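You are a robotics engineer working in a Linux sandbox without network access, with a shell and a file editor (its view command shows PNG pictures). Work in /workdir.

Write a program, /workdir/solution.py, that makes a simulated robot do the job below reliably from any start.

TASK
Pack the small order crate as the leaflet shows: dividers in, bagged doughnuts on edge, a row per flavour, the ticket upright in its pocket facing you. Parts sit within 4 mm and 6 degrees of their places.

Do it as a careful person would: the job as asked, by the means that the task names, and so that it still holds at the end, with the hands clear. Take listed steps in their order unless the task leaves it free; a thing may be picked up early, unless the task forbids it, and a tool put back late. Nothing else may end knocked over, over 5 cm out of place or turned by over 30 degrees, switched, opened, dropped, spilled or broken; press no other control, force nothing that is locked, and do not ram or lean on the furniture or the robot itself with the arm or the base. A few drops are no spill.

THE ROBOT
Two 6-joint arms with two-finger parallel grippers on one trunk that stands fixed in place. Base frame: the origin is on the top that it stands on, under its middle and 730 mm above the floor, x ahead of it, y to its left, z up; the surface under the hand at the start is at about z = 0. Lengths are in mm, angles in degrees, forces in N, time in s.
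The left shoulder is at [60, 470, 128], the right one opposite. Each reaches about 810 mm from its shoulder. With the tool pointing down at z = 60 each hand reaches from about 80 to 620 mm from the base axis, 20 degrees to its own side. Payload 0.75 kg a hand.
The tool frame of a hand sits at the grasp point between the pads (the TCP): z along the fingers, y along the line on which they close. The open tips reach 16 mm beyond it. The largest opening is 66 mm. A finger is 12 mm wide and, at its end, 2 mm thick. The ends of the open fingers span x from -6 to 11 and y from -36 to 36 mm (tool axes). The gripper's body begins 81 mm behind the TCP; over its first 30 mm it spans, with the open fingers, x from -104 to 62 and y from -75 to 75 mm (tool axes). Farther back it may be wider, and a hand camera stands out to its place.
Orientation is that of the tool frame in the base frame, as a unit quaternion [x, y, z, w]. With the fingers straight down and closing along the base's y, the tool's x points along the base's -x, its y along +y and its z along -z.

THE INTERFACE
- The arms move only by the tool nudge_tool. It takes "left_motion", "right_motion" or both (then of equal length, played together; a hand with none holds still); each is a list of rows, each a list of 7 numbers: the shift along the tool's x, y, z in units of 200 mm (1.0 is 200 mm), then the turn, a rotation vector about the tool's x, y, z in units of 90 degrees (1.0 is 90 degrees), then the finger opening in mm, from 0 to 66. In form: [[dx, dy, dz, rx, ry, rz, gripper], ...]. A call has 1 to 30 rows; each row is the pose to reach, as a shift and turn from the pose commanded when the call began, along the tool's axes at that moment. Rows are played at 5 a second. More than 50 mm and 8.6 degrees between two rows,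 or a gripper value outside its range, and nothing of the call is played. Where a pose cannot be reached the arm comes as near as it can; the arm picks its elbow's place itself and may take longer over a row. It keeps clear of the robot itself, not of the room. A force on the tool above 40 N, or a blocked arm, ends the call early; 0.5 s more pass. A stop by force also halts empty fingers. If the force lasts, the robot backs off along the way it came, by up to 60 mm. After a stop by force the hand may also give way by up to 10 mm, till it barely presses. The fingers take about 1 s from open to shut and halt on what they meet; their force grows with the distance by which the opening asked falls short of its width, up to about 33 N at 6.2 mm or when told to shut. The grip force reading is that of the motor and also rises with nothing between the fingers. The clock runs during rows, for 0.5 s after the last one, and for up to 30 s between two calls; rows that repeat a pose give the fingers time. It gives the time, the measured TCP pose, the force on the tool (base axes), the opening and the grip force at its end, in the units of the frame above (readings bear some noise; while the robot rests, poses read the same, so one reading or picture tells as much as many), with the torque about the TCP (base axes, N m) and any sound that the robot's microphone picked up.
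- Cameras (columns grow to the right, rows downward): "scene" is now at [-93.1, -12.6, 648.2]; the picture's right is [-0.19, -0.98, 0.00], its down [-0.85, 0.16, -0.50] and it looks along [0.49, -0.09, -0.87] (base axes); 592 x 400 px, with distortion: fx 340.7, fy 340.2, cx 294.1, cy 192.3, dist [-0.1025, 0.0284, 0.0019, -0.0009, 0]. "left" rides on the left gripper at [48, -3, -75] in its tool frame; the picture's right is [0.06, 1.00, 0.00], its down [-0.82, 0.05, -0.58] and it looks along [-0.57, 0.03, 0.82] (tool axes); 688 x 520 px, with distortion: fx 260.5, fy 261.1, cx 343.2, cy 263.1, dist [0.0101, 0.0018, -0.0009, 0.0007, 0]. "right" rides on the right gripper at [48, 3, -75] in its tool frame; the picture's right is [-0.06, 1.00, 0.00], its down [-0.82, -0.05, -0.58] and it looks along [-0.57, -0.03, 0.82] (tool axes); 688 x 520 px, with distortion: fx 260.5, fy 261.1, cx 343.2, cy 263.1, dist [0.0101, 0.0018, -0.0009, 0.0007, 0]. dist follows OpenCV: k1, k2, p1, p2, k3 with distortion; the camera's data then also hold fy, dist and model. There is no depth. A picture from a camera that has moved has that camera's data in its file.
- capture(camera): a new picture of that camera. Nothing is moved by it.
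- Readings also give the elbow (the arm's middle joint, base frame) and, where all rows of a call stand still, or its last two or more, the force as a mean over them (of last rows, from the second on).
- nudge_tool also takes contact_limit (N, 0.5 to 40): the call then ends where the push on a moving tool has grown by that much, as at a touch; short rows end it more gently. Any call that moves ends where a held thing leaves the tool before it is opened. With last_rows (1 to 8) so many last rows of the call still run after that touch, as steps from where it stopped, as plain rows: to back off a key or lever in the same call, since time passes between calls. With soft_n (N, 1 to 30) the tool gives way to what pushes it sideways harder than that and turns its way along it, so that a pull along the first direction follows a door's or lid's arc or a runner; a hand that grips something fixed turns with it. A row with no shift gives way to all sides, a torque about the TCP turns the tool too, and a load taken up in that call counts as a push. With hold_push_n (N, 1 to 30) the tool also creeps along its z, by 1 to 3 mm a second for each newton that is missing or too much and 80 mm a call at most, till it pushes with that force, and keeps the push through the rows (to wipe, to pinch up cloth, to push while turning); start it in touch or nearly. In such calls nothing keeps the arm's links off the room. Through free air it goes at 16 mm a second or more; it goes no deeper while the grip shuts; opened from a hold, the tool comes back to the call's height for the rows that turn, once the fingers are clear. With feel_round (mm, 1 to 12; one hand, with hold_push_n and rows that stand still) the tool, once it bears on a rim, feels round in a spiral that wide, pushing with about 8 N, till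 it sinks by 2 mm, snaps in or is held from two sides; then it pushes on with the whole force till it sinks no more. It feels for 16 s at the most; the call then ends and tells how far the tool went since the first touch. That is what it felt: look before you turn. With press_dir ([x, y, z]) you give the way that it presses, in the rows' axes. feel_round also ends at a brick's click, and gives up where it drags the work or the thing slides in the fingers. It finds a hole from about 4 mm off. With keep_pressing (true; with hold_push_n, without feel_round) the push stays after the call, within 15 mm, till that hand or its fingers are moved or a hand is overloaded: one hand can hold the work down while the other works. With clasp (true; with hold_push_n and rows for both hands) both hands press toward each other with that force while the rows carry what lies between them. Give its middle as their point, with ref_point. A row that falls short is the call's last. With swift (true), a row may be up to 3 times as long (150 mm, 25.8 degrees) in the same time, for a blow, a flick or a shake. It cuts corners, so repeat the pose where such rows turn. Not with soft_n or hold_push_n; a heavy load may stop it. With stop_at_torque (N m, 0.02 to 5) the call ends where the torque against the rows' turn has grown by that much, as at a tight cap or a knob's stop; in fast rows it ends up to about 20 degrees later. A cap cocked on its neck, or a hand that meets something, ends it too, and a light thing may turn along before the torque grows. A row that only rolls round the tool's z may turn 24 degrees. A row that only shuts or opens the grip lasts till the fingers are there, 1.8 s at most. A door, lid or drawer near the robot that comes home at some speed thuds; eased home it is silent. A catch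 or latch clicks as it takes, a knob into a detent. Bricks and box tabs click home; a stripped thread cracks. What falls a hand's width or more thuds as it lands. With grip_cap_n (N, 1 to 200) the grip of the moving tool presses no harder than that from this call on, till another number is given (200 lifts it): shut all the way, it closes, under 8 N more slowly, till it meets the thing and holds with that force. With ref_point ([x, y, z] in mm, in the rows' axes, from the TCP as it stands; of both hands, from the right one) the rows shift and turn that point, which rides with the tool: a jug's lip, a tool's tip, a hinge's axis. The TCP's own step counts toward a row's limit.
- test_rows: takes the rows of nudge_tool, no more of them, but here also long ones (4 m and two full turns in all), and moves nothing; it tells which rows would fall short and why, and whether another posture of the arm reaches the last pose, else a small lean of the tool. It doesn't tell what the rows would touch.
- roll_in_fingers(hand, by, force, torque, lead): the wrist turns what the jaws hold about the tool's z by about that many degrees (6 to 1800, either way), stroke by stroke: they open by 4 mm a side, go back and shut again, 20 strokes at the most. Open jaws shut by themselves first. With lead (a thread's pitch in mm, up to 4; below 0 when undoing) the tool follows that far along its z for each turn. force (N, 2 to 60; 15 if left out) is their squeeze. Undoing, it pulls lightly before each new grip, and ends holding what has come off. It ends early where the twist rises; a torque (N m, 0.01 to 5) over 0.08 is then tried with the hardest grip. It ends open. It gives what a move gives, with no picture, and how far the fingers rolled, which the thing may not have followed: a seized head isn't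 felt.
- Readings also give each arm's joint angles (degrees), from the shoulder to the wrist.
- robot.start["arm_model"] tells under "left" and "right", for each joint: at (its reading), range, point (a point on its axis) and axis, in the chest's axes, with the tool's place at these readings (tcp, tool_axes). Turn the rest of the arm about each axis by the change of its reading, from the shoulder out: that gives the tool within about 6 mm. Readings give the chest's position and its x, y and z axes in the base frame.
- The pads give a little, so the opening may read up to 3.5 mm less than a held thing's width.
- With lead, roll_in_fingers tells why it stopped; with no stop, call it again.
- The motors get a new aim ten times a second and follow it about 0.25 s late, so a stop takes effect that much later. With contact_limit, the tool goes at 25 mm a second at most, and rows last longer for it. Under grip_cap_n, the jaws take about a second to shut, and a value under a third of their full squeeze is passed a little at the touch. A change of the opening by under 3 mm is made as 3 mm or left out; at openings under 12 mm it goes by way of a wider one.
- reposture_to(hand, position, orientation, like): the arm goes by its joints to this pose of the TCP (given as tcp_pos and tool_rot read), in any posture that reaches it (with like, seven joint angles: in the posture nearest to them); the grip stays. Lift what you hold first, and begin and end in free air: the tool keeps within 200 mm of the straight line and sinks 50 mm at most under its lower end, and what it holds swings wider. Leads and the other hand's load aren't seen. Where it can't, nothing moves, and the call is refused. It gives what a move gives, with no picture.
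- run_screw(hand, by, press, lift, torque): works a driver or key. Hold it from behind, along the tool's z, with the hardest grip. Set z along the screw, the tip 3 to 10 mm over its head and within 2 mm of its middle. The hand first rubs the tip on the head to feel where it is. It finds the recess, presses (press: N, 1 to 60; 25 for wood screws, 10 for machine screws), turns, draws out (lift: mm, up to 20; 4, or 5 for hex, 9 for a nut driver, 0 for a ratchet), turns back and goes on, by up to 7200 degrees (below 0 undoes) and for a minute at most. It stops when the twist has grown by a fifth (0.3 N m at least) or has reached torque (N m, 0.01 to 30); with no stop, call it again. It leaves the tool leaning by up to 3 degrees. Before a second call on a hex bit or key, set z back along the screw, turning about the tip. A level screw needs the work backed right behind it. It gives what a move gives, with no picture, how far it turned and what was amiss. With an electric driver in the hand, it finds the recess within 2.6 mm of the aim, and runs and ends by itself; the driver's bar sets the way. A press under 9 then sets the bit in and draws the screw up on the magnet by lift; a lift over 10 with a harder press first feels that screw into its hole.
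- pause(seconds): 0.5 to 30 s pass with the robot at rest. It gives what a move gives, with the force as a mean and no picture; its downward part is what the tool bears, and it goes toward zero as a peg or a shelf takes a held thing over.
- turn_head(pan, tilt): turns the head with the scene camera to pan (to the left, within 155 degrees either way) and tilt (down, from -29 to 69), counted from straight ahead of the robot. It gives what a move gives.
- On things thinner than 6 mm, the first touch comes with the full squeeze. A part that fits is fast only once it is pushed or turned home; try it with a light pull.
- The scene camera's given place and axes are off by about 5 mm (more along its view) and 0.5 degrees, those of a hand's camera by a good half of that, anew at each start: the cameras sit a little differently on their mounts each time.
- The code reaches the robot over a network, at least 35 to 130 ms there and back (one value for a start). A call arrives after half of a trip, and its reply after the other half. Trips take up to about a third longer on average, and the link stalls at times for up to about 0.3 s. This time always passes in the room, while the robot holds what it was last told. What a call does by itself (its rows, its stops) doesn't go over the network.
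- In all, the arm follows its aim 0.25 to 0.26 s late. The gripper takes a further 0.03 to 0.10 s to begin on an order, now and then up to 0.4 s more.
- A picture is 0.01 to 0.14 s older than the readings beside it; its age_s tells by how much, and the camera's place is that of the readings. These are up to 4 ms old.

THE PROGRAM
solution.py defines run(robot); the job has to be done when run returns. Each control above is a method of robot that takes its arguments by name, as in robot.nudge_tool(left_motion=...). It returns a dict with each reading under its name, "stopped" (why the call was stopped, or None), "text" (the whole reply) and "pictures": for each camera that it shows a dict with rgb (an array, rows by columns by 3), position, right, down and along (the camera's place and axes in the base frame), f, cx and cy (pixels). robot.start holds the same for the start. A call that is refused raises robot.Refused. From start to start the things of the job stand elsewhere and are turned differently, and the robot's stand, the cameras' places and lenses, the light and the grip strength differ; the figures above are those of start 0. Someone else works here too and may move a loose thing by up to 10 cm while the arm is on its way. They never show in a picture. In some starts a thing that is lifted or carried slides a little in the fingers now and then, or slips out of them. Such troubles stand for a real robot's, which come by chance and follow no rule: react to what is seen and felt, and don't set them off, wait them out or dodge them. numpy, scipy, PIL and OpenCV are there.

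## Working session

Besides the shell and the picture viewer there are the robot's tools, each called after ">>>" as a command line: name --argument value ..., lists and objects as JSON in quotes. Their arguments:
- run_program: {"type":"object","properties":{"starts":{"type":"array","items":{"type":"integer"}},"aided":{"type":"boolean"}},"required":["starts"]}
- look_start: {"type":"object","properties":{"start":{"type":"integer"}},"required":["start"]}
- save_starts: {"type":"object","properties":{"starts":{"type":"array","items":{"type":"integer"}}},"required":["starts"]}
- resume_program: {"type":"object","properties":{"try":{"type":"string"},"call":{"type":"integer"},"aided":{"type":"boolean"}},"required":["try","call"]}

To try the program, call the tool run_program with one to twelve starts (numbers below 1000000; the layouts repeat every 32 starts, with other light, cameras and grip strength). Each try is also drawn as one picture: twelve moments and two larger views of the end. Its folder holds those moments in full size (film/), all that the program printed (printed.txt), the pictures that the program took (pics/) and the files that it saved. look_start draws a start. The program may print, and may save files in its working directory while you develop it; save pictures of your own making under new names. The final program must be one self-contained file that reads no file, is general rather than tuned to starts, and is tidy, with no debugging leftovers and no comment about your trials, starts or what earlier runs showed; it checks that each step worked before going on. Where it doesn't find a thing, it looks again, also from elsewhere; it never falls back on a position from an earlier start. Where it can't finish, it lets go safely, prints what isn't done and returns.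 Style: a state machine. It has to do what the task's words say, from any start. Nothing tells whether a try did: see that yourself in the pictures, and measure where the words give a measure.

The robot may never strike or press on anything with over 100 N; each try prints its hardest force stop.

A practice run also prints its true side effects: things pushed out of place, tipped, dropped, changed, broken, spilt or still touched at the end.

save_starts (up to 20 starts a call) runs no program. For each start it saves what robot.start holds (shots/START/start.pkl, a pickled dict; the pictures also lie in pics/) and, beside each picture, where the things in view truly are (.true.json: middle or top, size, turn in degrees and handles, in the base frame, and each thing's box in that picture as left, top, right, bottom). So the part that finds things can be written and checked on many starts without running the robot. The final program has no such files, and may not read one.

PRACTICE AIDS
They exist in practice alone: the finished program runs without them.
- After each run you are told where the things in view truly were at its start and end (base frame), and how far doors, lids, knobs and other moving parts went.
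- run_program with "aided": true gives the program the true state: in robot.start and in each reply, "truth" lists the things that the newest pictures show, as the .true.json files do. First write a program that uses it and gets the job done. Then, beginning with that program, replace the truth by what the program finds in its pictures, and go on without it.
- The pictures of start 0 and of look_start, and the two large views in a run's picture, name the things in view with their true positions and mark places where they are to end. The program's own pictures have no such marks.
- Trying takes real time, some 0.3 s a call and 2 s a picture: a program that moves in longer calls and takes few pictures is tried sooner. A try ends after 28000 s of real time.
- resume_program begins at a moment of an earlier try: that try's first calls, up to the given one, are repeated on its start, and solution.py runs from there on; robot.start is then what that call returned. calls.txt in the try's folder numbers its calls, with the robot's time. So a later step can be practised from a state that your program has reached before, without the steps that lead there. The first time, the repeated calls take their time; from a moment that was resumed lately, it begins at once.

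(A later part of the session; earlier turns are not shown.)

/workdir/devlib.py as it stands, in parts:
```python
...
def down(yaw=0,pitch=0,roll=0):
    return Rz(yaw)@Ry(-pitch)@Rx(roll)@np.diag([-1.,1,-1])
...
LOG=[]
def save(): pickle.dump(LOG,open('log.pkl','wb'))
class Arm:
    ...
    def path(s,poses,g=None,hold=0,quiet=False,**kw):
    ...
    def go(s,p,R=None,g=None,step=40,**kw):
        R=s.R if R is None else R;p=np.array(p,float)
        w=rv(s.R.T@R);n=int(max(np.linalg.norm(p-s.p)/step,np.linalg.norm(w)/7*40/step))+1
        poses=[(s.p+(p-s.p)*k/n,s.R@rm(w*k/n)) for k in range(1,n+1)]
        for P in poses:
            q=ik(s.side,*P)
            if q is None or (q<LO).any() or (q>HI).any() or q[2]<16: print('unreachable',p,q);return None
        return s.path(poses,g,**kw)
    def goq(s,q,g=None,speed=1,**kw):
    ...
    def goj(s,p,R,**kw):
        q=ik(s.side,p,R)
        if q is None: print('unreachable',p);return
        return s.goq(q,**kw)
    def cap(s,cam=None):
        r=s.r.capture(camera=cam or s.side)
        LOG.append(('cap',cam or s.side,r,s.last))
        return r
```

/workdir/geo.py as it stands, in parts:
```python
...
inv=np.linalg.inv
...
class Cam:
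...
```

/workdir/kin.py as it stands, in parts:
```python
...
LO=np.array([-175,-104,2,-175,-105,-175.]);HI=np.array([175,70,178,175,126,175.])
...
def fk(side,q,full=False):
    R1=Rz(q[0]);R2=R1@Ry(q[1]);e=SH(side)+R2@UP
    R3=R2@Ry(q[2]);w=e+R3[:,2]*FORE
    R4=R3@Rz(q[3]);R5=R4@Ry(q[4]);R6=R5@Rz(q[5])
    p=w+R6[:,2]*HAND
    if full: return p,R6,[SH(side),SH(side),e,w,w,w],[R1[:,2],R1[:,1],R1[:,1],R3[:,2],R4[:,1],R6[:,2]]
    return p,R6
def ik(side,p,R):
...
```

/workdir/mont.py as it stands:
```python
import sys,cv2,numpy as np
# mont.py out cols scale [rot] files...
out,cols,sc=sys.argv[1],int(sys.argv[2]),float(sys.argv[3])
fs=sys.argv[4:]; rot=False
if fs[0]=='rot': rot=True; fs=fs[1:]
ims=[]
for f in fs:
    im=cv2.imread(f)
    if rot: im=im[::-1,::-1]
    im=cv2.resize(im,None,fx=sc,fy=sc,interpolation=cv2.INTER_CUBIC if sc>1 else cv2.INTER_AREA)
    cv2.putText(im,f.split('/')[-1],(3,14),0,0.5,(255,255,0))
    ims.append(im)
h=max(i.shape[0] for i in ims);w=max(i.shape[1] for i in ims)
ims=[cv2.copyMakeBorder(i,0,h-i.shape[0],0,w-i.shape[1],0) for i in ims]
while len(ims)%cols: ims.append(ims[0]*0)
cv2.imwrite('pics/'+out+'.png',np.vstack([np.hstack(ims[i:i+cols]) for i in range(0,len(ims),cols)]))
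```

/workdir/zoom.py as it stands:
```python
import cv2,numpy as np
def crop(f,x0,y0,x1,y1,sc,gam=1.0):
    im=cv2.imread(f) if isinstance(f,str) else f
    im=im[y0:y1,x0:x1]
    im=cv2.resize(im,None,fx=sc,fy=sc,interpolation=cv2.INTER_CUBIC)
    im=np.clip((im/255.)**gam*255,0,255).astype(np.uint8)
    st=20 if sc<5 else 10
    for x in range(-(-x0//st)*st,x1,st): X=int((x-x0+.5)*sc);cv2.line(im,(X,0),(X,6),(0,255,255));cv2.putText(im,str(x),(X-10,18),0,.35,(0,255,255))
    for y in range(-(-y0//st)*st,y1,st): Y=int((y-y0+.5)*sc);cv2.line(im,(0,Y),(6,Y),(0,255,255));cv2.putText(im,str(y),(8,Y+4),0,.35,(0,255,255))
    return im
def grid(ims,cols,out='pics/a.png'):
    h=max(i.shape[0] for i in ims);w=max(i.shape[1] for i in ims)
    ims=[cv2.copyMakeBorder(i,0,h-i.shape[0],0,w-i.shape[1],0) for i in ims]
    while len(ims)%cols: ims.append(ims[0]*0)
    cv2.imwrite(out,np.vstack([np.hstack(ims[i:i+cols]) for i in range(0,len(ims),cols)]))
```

View /workdir/pics/a.png

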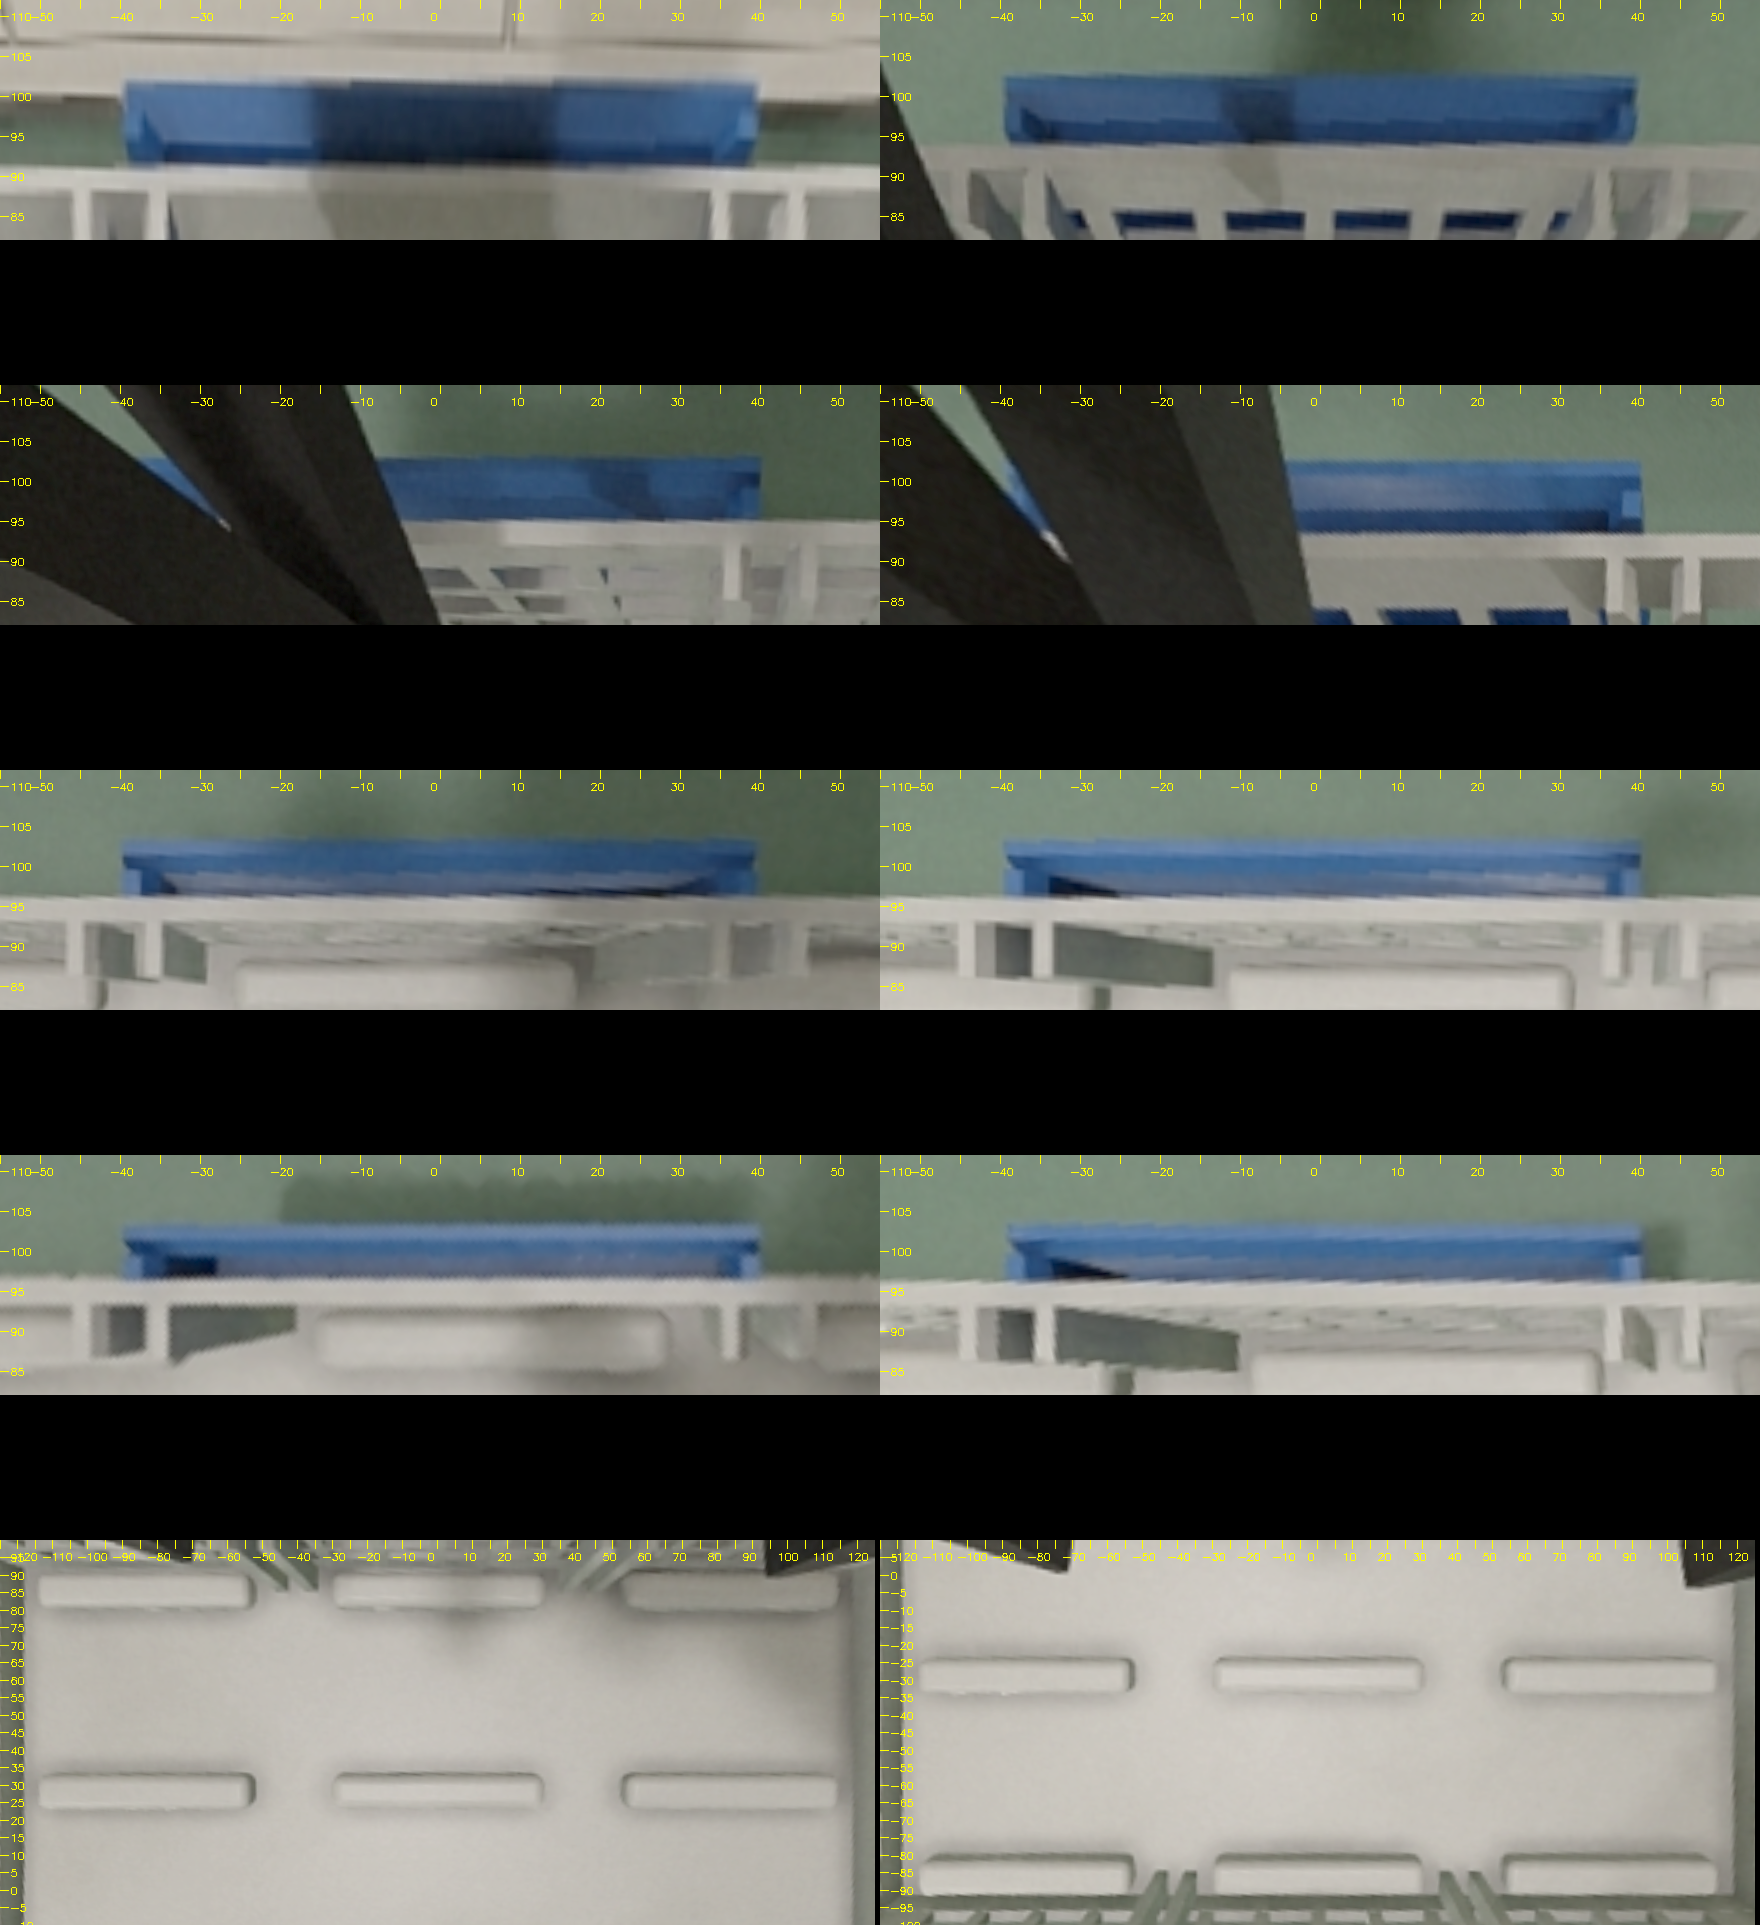

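```bash
cd /workdir
cat > solution.py <<'E'
import sys; sys.path.insert(0,'/workdir')
from devlib import *
def tr(r,name,near):
    T=[t for t in r['truth'] if name in t['name']]
    if T: t=min(T,key=lambda t:np.linalg.norm(np.array(t['centre'][:2])-near[:2]));print('   ',t['centre'],t['yaw'],t['tilt'])
def run(robot):
    LOG.append(('start',robot.start))
    L=Arm(robot,'left');R=Arm(robot,'right')
    L.goj([300,420,250],down(0))
    d=np.array([158,-27,36.])
    q=dict(quiet=True)
    # side views of the doughnut with crate behind it
    R.goj([130,-150,200],down(20,0),**q)
    R.goj(d+[0,0,130],down(0,-10),**q);R.cap()
    R.goj(d+[0,0,130],down(90,-10),**q);R.cap()
    R.goj(d+[0,-90,80],down(80,20),**q);R.cap()
    R.goj(d+[0,0,100],down(90,0),**q);R.cap()
    L.goj([200,180,200],down(-90,10),**q)
    for z in (62,54,46,38,30):
        R.go(d+[-4,2,z-36],step=15,g=62,**q)
        r=R.go(R.p,g=0,hold=9,grip_cap_n=3);tr(R.cap(),'straw',d)
        if z==46: L.cap()
        R.go(R.p,g=62,hold=4,**q);tr(R.cap('scene'),'straw',d)
    R.go(d+[-4,2,16],step=15,g=62,**q)
    R.go(R.p,g=0,hold=9,grip_cap_n=4)
    R.go(R.p+[0,0,110],step=20);tr(R.cap(),'straw',d);L.cap()
    print(robot.pause(seconds=1)['right_ft_force'])
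    R.go([268,-70,160],step=20);tr(R.cap(),'straw',R.p);L.cap()
    R.go([268,-70,110],step=20);tr(R.cap(),'straw',R.p)
    R.go([268,-70,75],step=10);tr(R.cap(),'straw',R.p)
    R.go([268,-70,56],step=5);tr(R.cap(),'straw',R.p);L.cap()
    R.go(R.p,g=48,hold=4);tr(R.cap(),'straw',R.p)
    R.go(R.p+[0,0,110],step=15);tr(R.cap(),'straw',R.p)
    save()
E
```

```text
(no output)
```

>>> run_program --starts '[2]' --aided true

```text
start 2: the program ran to its end; ended at 73 s after 59 calls; force stops 0; side effects: none; picture: runs/007_start2/film.png
truly, at the start (base frame, mm): small order crate middle [332.0, -70.0, 37.0], turned -90.0 degrees; sealed strawberry doughnut middle [271.0, 135.0, 40.0], turned -90.0 degrees; sealed strawberry doughnut middle [449.0, 333.0, 36.0], turned -73.0 degrees; sealed strawberry doughnut middle [158.0, -27.0, 36.0], turned 91.0 degrees; sealed chocolate doughnut middle [217.0, 349.0, 36.0], turned -54.0 degrees; sealed chocolate doughnut middle [143.0, 179.0, 36.0], turned -136.0 degrees; sealed chocolate doughnut middle [195.0, -384.0, 36.0], turned -150.0 degrees; sealed pineapple doughnut middle [563.0, 194.0, 36.0], turned 13.0 degrees; sealed pineapple doughnut middle [139.0, -264.0, 36.0], turned 44.0 degrees; sealed pineapple doughnut middle [466.0, -257.0, 36.0], turned -78.0 degrees; crate divider middle [302.0, -476.0, 46.0], turned -91.0 degrees; crate divider middle [301.0, -516.0, 46.0], turned -91.0 degrees; order ticket middle [302.0, 357.0, 39.0], turned -79.0 degrees; sealed blueberry doughnut middle [328.0, 135.0, 40.0], turned -90.0 degrees; sealed blueberry doughnut middle [385.0, -359.0, 40.0], turned -90.0 degrees; ribbed steel tray middle [328.0, 177.0, 8.0], turned -90.0 degrees
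truly, at the end (base frame, mm): small order crate middle [328.0, -70.0, 37.0], turned -90.0 degrees; sealed strawberry doughnut middle [271.0, 135.0, 40.0], turned -90.0 degrees; sealed strawberry doughnut middle [449.0, 333.0, 36.0], turned -73.0 degrees; sealed strawberry doughnut middle [267.0, -59.0, 40.0], turned 91.0 degrees; sealed chocolate doughnut middle [217.0, 349.0, 36.0], turned -54.0 degrees; sealed chocolate doughnut middle [143.0, 179.0, 36.0], turned -136.0 degrees; sealed chocolate doughnut middle [195.0, -384.0, 36.0], turned -150.0 degrees; sealed pineapple doughnut middle [563.0, 194.0, 36.0], turned 13.0 degrees; sealed pineapple doughnut middle [139.0, -264.0, 36.0], turned 44.0 degrees; sealed pineapple doughnut middle [466.0, -257.0, 36.0], turned -78.0 degrees; crate divider middle [302.0, -476.0, 46.0], turned -91.0 degrees; crate divider middle [301.0, -516.0, 46.0], turned -91.0 degrees; order ticket middle [302.0, 357.0, 39.0], turned -79.0 degrees; sealed blueberry doughnut middle [328.0, 135.0, 40.0], turned -90.0 degrees; ribbed steel tray middle [328.0, 177.0, 8.0], turned -90.0 degrees; ticket holder middle [302.0, 357.0, 12.0], turned -79.0 degrees
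l [300. 420. 250.] t 4.5 err [ 1.7 -6.  -5.9] [ 0.6  1.6 -0. ] F [3.8, -0.7, 1.0] 66.0 0.1 []
r [154. -25.  62.] t 22.6 err [ 1.  -1.1 -2.6] [-0.6  0.1  0.2] F [-0.4, -1.0, 2.2] 41.2 4.2 []
    [157.0, -27.0, 36.0] 91.0 0
    [157.0, -27.0, 36.0] 91.0 0
r [154. -25.  54.] t 29.6 err [ 0.9 -1.2 -3.1] [-0.4  0.1  0.2] F [0.4, 1.1, 3.0] 41.2 4.0 []
    [157.0, -27.0, 36.0] 90.0 0
    [157.0, -27.0, 36.0] 90.0 0
r [154. -25.  46.] t 36.5 err [ 0.5 -1.7 -2. ] [-0.5  0.2  0.2] F [-0.1, 0.5, 3.4] 41.0 3.0 []
    [157.0, -27.0, 36.0] 89.0 0
    [157.0, -27.0, 36.0] 89.0 0
r [154. -25.  38.] t 43.4 err [-0.1 -3.1 -1.9] [-0.5  0.2  0.2] F [0.2, -0.8, 2.7] 40.8 3.1 []
    [156.0, -27.0, 36.0] 89.0 0
    [156.0, -27.0, 36.0] 89.0 0
r [154. -25.  30.] t 50.2 err [ 0.4 -2.7 -2.4] [-0.5 -0.   0.2] F [-0.1, 1.3, 4.3] 40.8 3.4 []
    [156.0, -27.0, 36.0] 88.0 0
    [156.0, -27.0, 36.0] 88.0 0
r [154. -25.  52.] t 58.1 err [ -1.5  -6.4 -18.2] [-2.2  0.2  0.2] F [-0.5, 0.1, 0.3] 40.8 3.9 []
r [154. -25. 162.] t 59.9 err [ -1.6  -0.1 -23.2] [-3.   0.6  0.2] F [0.2, 0.0, -2.3] 40.8 3.4 []
    [156.0, -22.0, 142.0] 87.0 1
[-0.1, 0.4, -2.1]
r [268. -70. 160.] t 63.7 err [ -1.5  -1.6 -17.4] [-2.2  1.2  0.1] F [-1.5, -1.6, -2.5] 40.8 3.8 []
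    [269.0, -68.0, 145.0] 87.0 1
r [268. -70. 110.] t 65.2 err [ 0.1 -0.3  0. ] [-0.2  0.2  0. ] F [0.5, 1.6, 0.6] 40.8 3.4 []
    [270.0, -67.0, 111.0] 87.0 2
r [268. -70.  75.] t 66.8 err [ 0.  -1.4 -0.9] [-0.2  0.2  0. ] F [1.9, -0.1, 1.5] 40.8 3.3 []
    [270.0, -67.0, 76.0] 87.0 2
r [268. -70.  56.] t 68.2 err [ 0.5 -0.9 -1.1] [-0.2  0.1  0. ] F [0.9, 1.2, 1.3] 40.8 3.7 []
    [270.0, -66.0, 57.0] 87.0 2
r [268. -70.  56.] t 70.1 err [ 1. -1. -2.] [-0.1  0.1  0. ] F [1.2, 1.5, 1.9] 47.6 0.2 []
    [268.0, -59.0, 40.0] 91.0 0
r [268. -70. 166.] t 72.4 err [ -0.8  -1.9 -23.5] [-2.7  1.5  0.2] F [0.0, 0.9, -1.9] 47.8 0.1 []
    [267.0, -59.0, 40.0] 91.0 0
```

```bash
cd /workdir; P=runs/007_start2/pics; ls $P/*.png | xargs -n1 basename | tr '\n' ' '; python3 - <<'E'
import pickle
L=pickle.load(open('runs/007_start2/log.pkl','rb'))
for e in L:
    if e[0]=='cap': print(e[1][0],[t['centre'][0] for t in e[2]['truth'] if 'order crate' in t['name']],end=' ')
E
F=($(ls $P/*_right.png)); G=($(ls $P/*_left.png)); python3 mont.py a 3 0.9 ${F[1]} ${F[2]} ${F[3]} ${F[4]} ${F[5]} ${F[7]} ${F[11]} ${F[14]} ${F[16]} ${G[1]} ${G[3]} ${G[4]}
```

```text
000_left.png 000_right.png 000_scene.png 007_right.png 009_right.png 012_right.png 014_right.png 019_right.png 022_scene.png 025_right.png 028_scene.png 031_right.png 032_left.png 035_scene.png 038_right.png 041_scene.png 044_right.png 047_scene.png 052_right.png 053_left.png 057_right.png 058_left.png 060_right.png 062_right.png 064_right.png 065_left.png 068_right.png 070_right.png r [332.0] r [332.0] r [332.0] r [332.0] r [332.0] s [332.0] r [332.0] s [332.0] r [332.0] l [332.0] s [332.0] r [332.0] s [332.0] r [332.0] s [332.0] r [332.0] l [332.0] r [332.0] l [332.0] r [332.0] r [332.0] r [332.0] l [332.0] r [329.0] r [328.0] 
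```

View /workdir/pics/a.png

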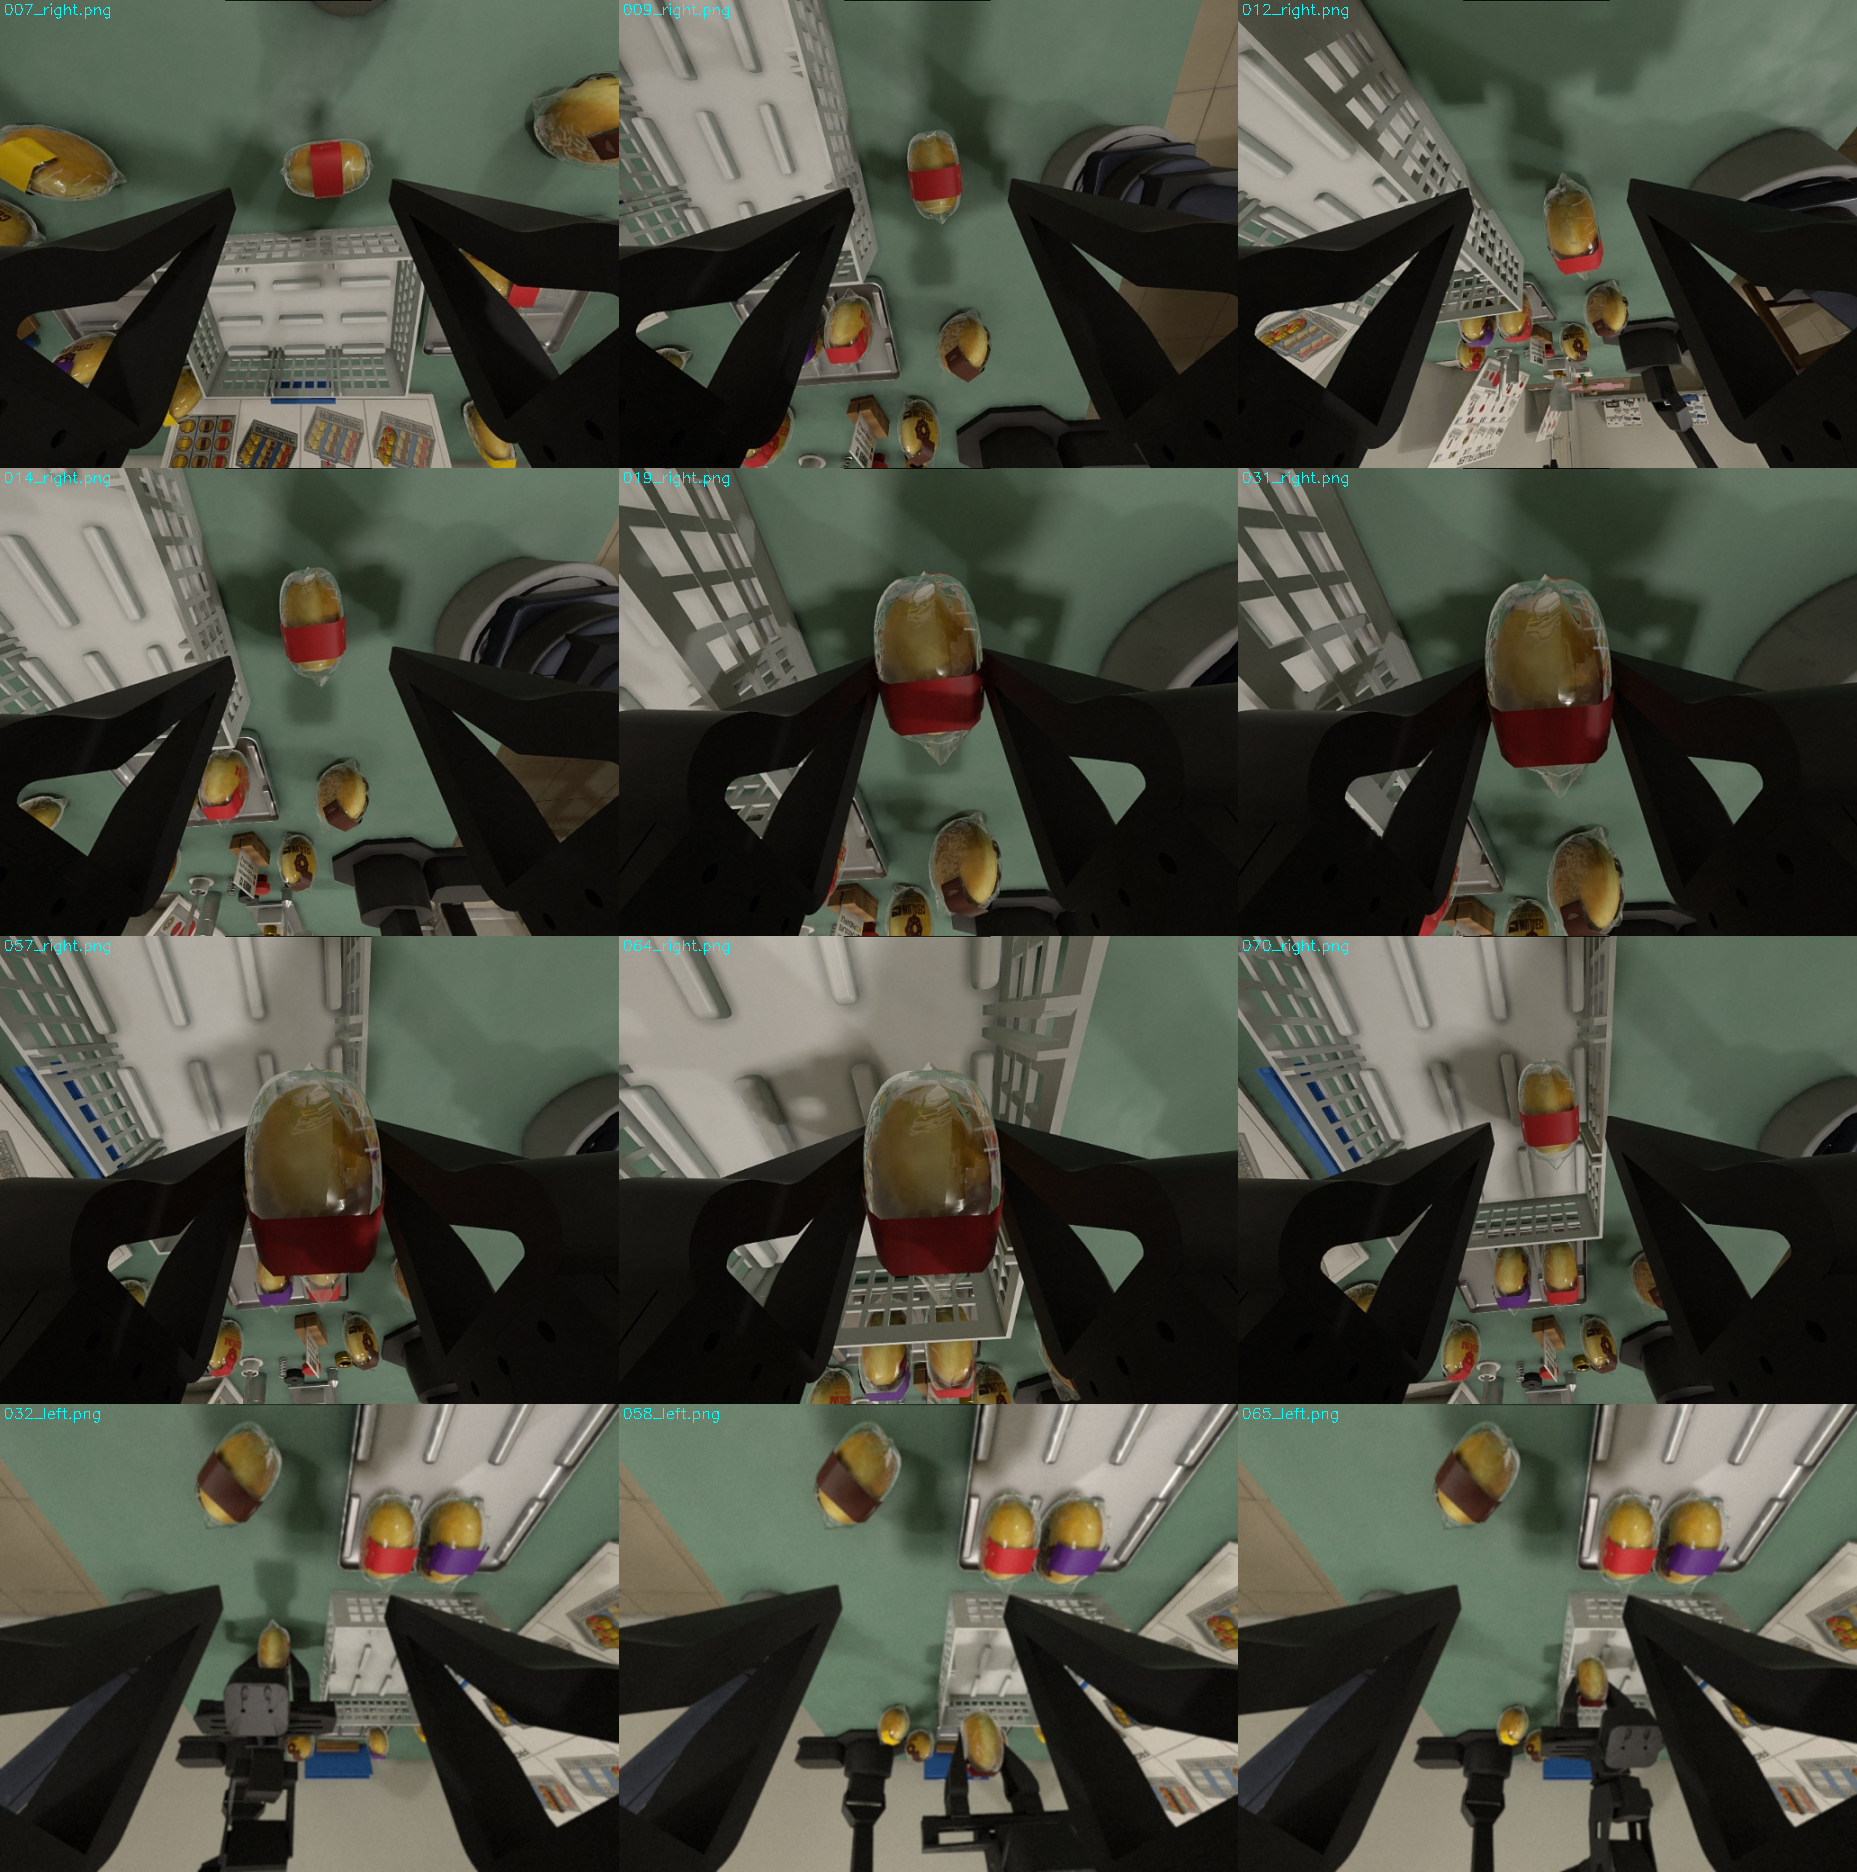

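```bash
cd /workdir
python3 -c "
from zoom import *
P='runs/007_start2/pics/'
grid([crop(P+'007_right.png',300,130,430,240,4,.7),crop(P+'009_right.png',290,140,420,250,4,.7),crop(P+'012_right.png',310,195,440,305,4,.7),crop(P+'014_right.png',280,130,410,240,4,.7),crop('runs/004_start2/pics/032_right.png',280,310,410,420,4,.7),crop('runs/005_start2/pics/032_right.png',70,80,330,300,2,.7),crop(P+'019_right.png',220,110,480,330,2,.6),crop('runs/005_start2/pics/023_right.png',470,300,688,490,2.3,.7),crop('runs/004_start2/pics/030_right.png',270,370,420,500,3.4,.7)],3)"
```

```text
(no output)
```

View /workdir/pics/a.png

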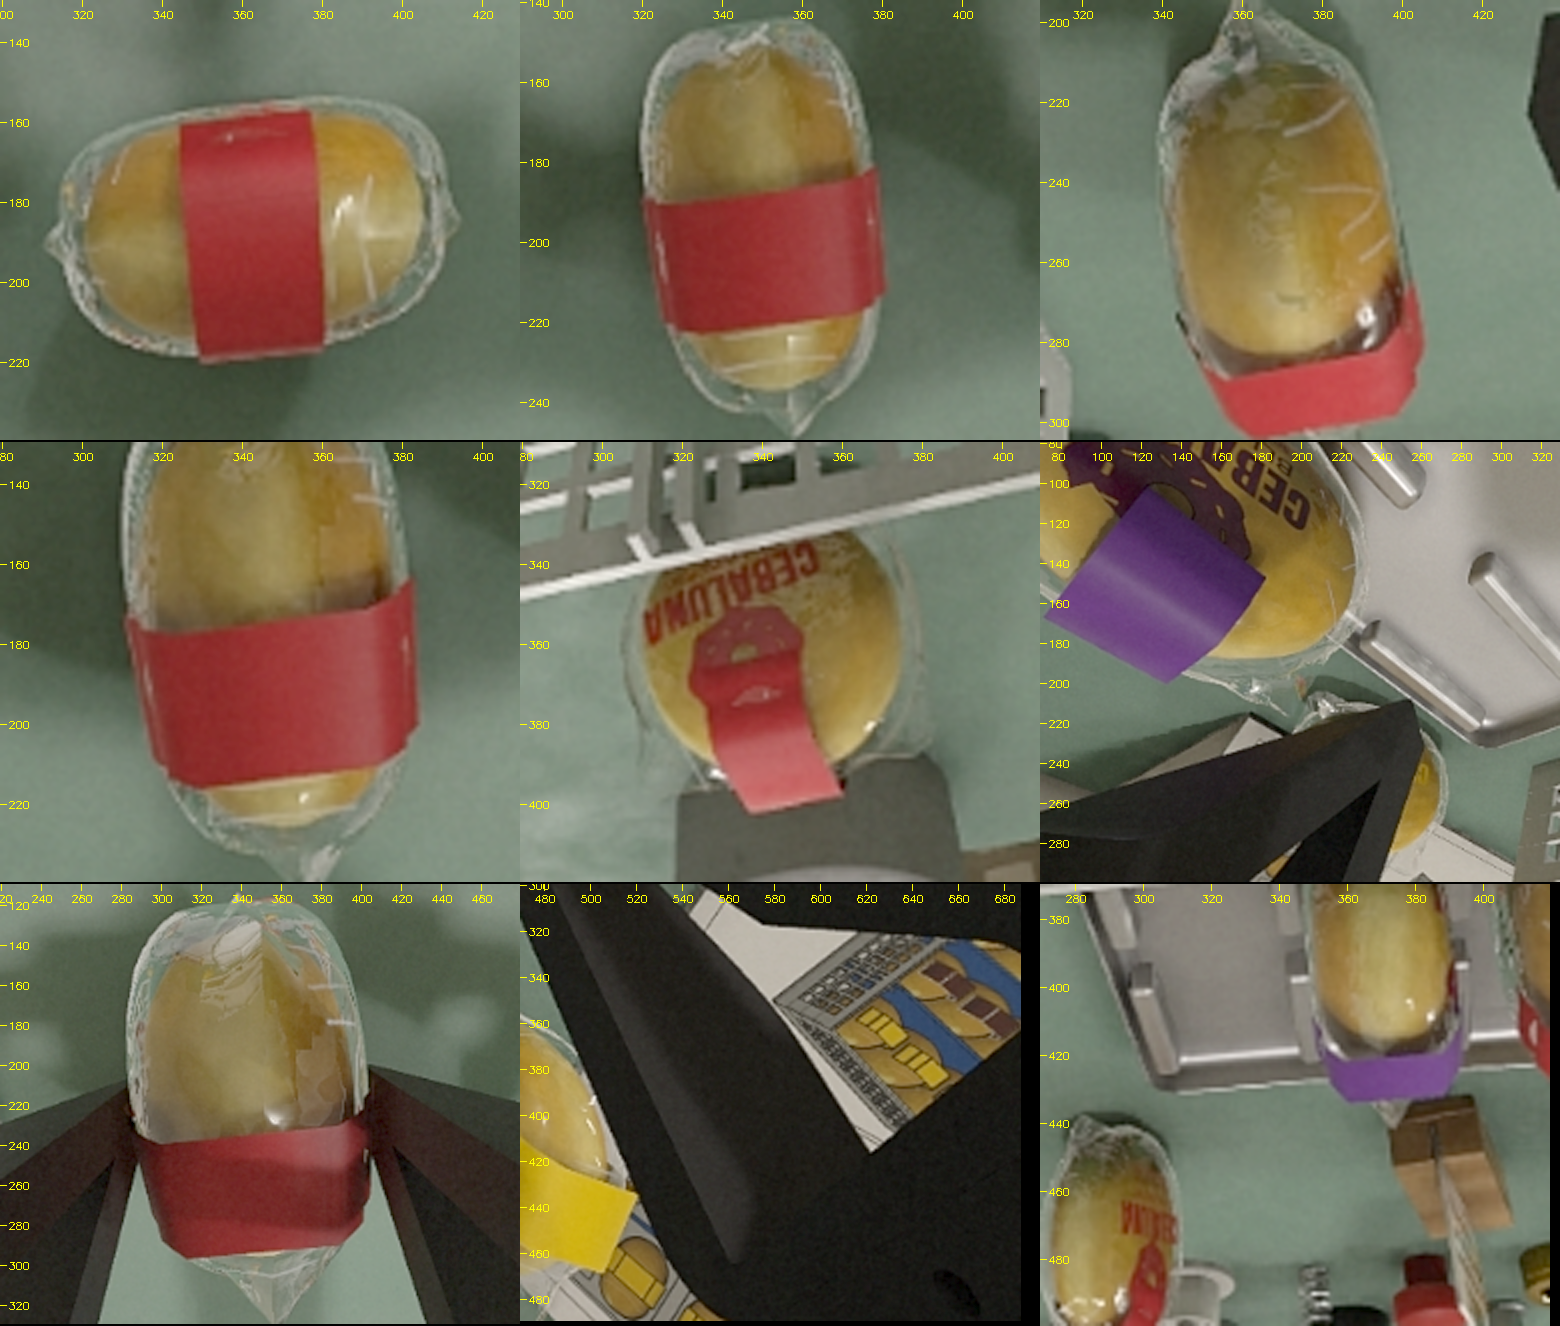

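```bash
cd /workdir; python3 - <<'E'
from geo import *
import pickle
np.set_printoptions(precision=2,suppress=True,linewidth=200)
for s in list(range(8)):
    d=pickle.load(open(f'shots/{s}/start.pkl','rb'))
    o=[]
    for h in('left','right'):
        c=Cam(d['pictures'][h]);W=T(Rot.from_quat(d[h+'_tool_rot']).as_matrix(),d[h+'_tcp_pos'])
        M=inv(W)@c.T;o+=[M[:3,3],M[:3,0],M[:3,2],c.d['f'],c.d['cx'],c.d['cy'],c.rgb.shape[:2]]
    print(*o)
    c=d['pictures']['scene'];print('   ',c['position'],c['f'],c['dist'],c['rgb'].shape,d['head pan, tilt'])
L=pickle.load(open('runs/007_start2/log.pkl','rb'))
for e in L[:30]:
    if e[0]=='cap' and e[1]=='right':
        d=e[3];c=Cam(e[2]['pictures']['right']);W=T(Rot.from_quat(d['right_tool_rot']).as_matrix(),d['right_tcp_pos']);M=inv(W)@c.T;print(M[:3,3],M[:3,0],M[:3,2],c.d['age_s'])
E
```

```text
[ 46.86  -3.76 -75.34] [0.06 1.   0.  ] [-0.58  0.03  0.82] 260.5 343.2 263.1 (520, 688) [ 47.94   3.66 -73.33] [-0.06  1.   -0.  ] [-0.57 -0.03  0.82] 260.5 343.2 263.1 (520, 688)
    [-93.1 -12.6 648.2] 340.7 [-0.1   0.03  0.   -0.    0.  ] (400, 592, 3) [-10.7, 60.3]
[ 46.79  -4.03 -75.57] [ 0.06  1.   -0.  ] [-0.57  0.04  0.82] 260.5 343.2 263.1 (520, 688) [ 47.74   3.55 -73.63] [-0.06  1.   -0.  ] [-0.57 -0.03  0.82] 260.5 343.2 263.1 (520, 688)
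    [-100.1    0.1  641. ] 307.4 [-0.1   0.03  0.   -0.    0.  ] (400, 592, 3) [0.0, 66.7]
[ 46.61  -3.89 -75.58] [0.06 1.   0.  ] [-0.57  0.03  0.82] 260.5 343.2 263.1 (520, 688) [ 48.04   3.46 -73.34] [-0.06  1.    0.  ] [-0.57 -0.03  0.82] 260.5 343.2 263.1 (520, 688)
    [-90.4  -8.  650.1] 319.1 [-0.1   0.03  0.   -0.    0.  ] (400, 592, 3) [-6.5, 58.6]
[ 46.95  -3.89 -75.33] [0.06 1.   0.  ] [-0.57  0.03  0.82] 260.5 343.2 263.1 (520, 688) [ 47.74   3.7  -73.41] [-0.06  1.   -0.  ] [-0.57 -0.03  0.82] 260.5 343.2 263.1 (520, 688)
    [-99.  -22.  645.1] 287.9 [-0.1   0.03  0.   -0.    0.  ] (400, 592, 3) [-19.8, 62.9]
[ 46.86  -3.56 -75.44] [ 0.06  1.   -0.  ] [-0.57  0.04  0.82] 260.5 343.2 263.1 (520, 688) [ 48.08   3.6  -73.52] [-0.06  1.   -0.  ] [-0.57 -0.03  0.82] 260.5 343.2 263.1 (520, 688)
    [-97.  -17.2 645.5] 305.5 [-0.1   0.03  0.   -0.    0.  ] (400, 592, 3) [-15.3, 62.5]
[ 46.89  -4.13 -75.65] [ 0.06  1.   -0.  ] [-0.57  0.04  0.82] 260.5 343.2 263.1 (520, 688) [ 48.29   3.31 -73.43] [-0.06  1.   -0.  ] [-0.58 -0.03  0.82] 260.5 343.2 263.1 (520, 688)
    [-93.7  -5.2 646.7] 310.6 [-0.1   0.03  0.   -0.    0.  ] (400, 592, 3) [-4.5, 61.5]
[ 47.11  -3.89 -75.6 ] [0.06 1.   0.  ] [-0.58  0.03  0.82] 260.5 343.2 263.1 (520, 688) [ 47.98   3.5  -73.43] [-0.06  1.   -0.  ] [-0.58 -0.03  0.82] 260.5 343.2 263.1 (520, 688)
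    [-91.5 -14.8 650.2] 337.2 [-0.1   0.03  0.   -0.    0.  ] (400, 592, 3) [-12.2, 58.6]
[ 46.45  -3.69 -75.54] [ 0.06  1.   -0.  ] [-0.57  0.03  0.82] 260.5 343.2 263.1 (520, 688) [ 47.83   3.45 -73.54] [-0.06  1.   -0.  ] [-0.57 -0.03  0.82] 260.5 343.2 263.1 (520, 688)
    [-94.2 -14.3 647.4] 279.0 [-0.1   0.03  0.   -0.    0.  ] (400, 592, 3) [-12.3, 60.9]
[ 47.21   4.81 -73.55] [-0.06  1.    0.  ] [-0.57 -0.03  0.82] 0.137
[ 47.98   3.48 -73.75] [-0.06  1.    0.  ] [-0.57 -0.03  0.82] 0.12
[ 49.15   3.9  -73.32] [-0.06  1.   -0.  ] [-0.58 -0.04  0.82] 0.133
[ 46.64   3.18 -73.53] [-0.06  1.   -0.  ] [-0.57 -0.03  0.82] 0.123
[ 48.02   3.44 -73.22] [-0.06  1.   -0.  ] [-0.57 -0.03  0.82] 0.117
[ 47.81   3.54 -73.56] [-0.06  1.   -0.  ] [-0.57 -0.03  0.82] 0.127
[ 48.02   3.74 -73.49] [-0.06  1.    0.  ] [-0.57 -0.03  0.82] 0.138
```

```bash
cd /workdir; cat > solution.py <<'E'
import sys; sys.path.insert(0,'/workdir')
from devlib import *
def run(robot):
    LOG.append(('start',robot.start))
    A=dict(left=Arm(robot,'left'),right=Arm(robot,'right'))
    cr=[t for t in robot.start['truth'] if 'order crate' in t['name']][0];c=np.array(cr['centre'],float)*[1,1,0]
    rng=np.random.default_rng(int(c[0]))
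    q=dict(quiet=True)
    park=lambda s:A[s].goj([250,470 if s=='left' else -440,260],down(0),**q)
    park('left');park('right');A['left'].cap('scene')
    for s,a in A.items():
        n=0;sg=1 if s=='left' else -1
        while n<16:
            p=np.array([rng.uniform(130,430),rng.uniform(-420,420),rng.uniform(150,250)])
            v=c-p;d=np.hypot(*v[:2])
            yaw=np.degrees(np.arctan2(v[1],v[0]))+rng.uniform(-25,25) if d>110 else rng.uniform(-180,180)
            pit=np.degrees(np.arctan2(d,p[2]+40))-25+rng.uniform(-10,10)
            R=down(yaw,np.clip(pit,-30,30),rng.uniform(-12,12));Q=ik(s,p,R)
            if Q is None or d>330 or (Q<LO+5).any() or (Q>HI-5).any() or Q[2]<35 or Q[2]>135 or Q[4]<25: continue
            a.goq(Q,hold=4,g=66 if n%4 else [4,20,41,53][n//4],**q);a.cap();n+=1
        a.goj([300,sg*50,190],down(-sg*90,10),g=66,**q)
        for k in range(3):
            q0=ik(s,[rng.uniform(220,340),sg*rng.uniform(40,140),170],down(-sg*90,rng.uniform(0,20)))
            a.goq(q0,**q)
            for mode,(amp,nr) in enumerate([(1,1),(1,3),(2,2)]):
                for rep in range(4):
                    tgt=q0+rng.normal(size=6)*.2
                    det=np.array([1,3,2,1.5,-2,1.5])*amp
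                    poses=[fk(s,tgt-det)]*2+[fk(s,tgt-det*(1-(i+1)/nr)) for i in range(nr)]
                    r=a.path(poses,hold=1,**q);LOG.append(('rep',s,k,mode,tgt,r))
                    if rep==3:
                        for t in(1,2): LOG.append(('rep',s,k,10*t+mode,tgt,robot.pause(seconds=t)))
        park(s)
    save()
E
```

```text
(no output)
```

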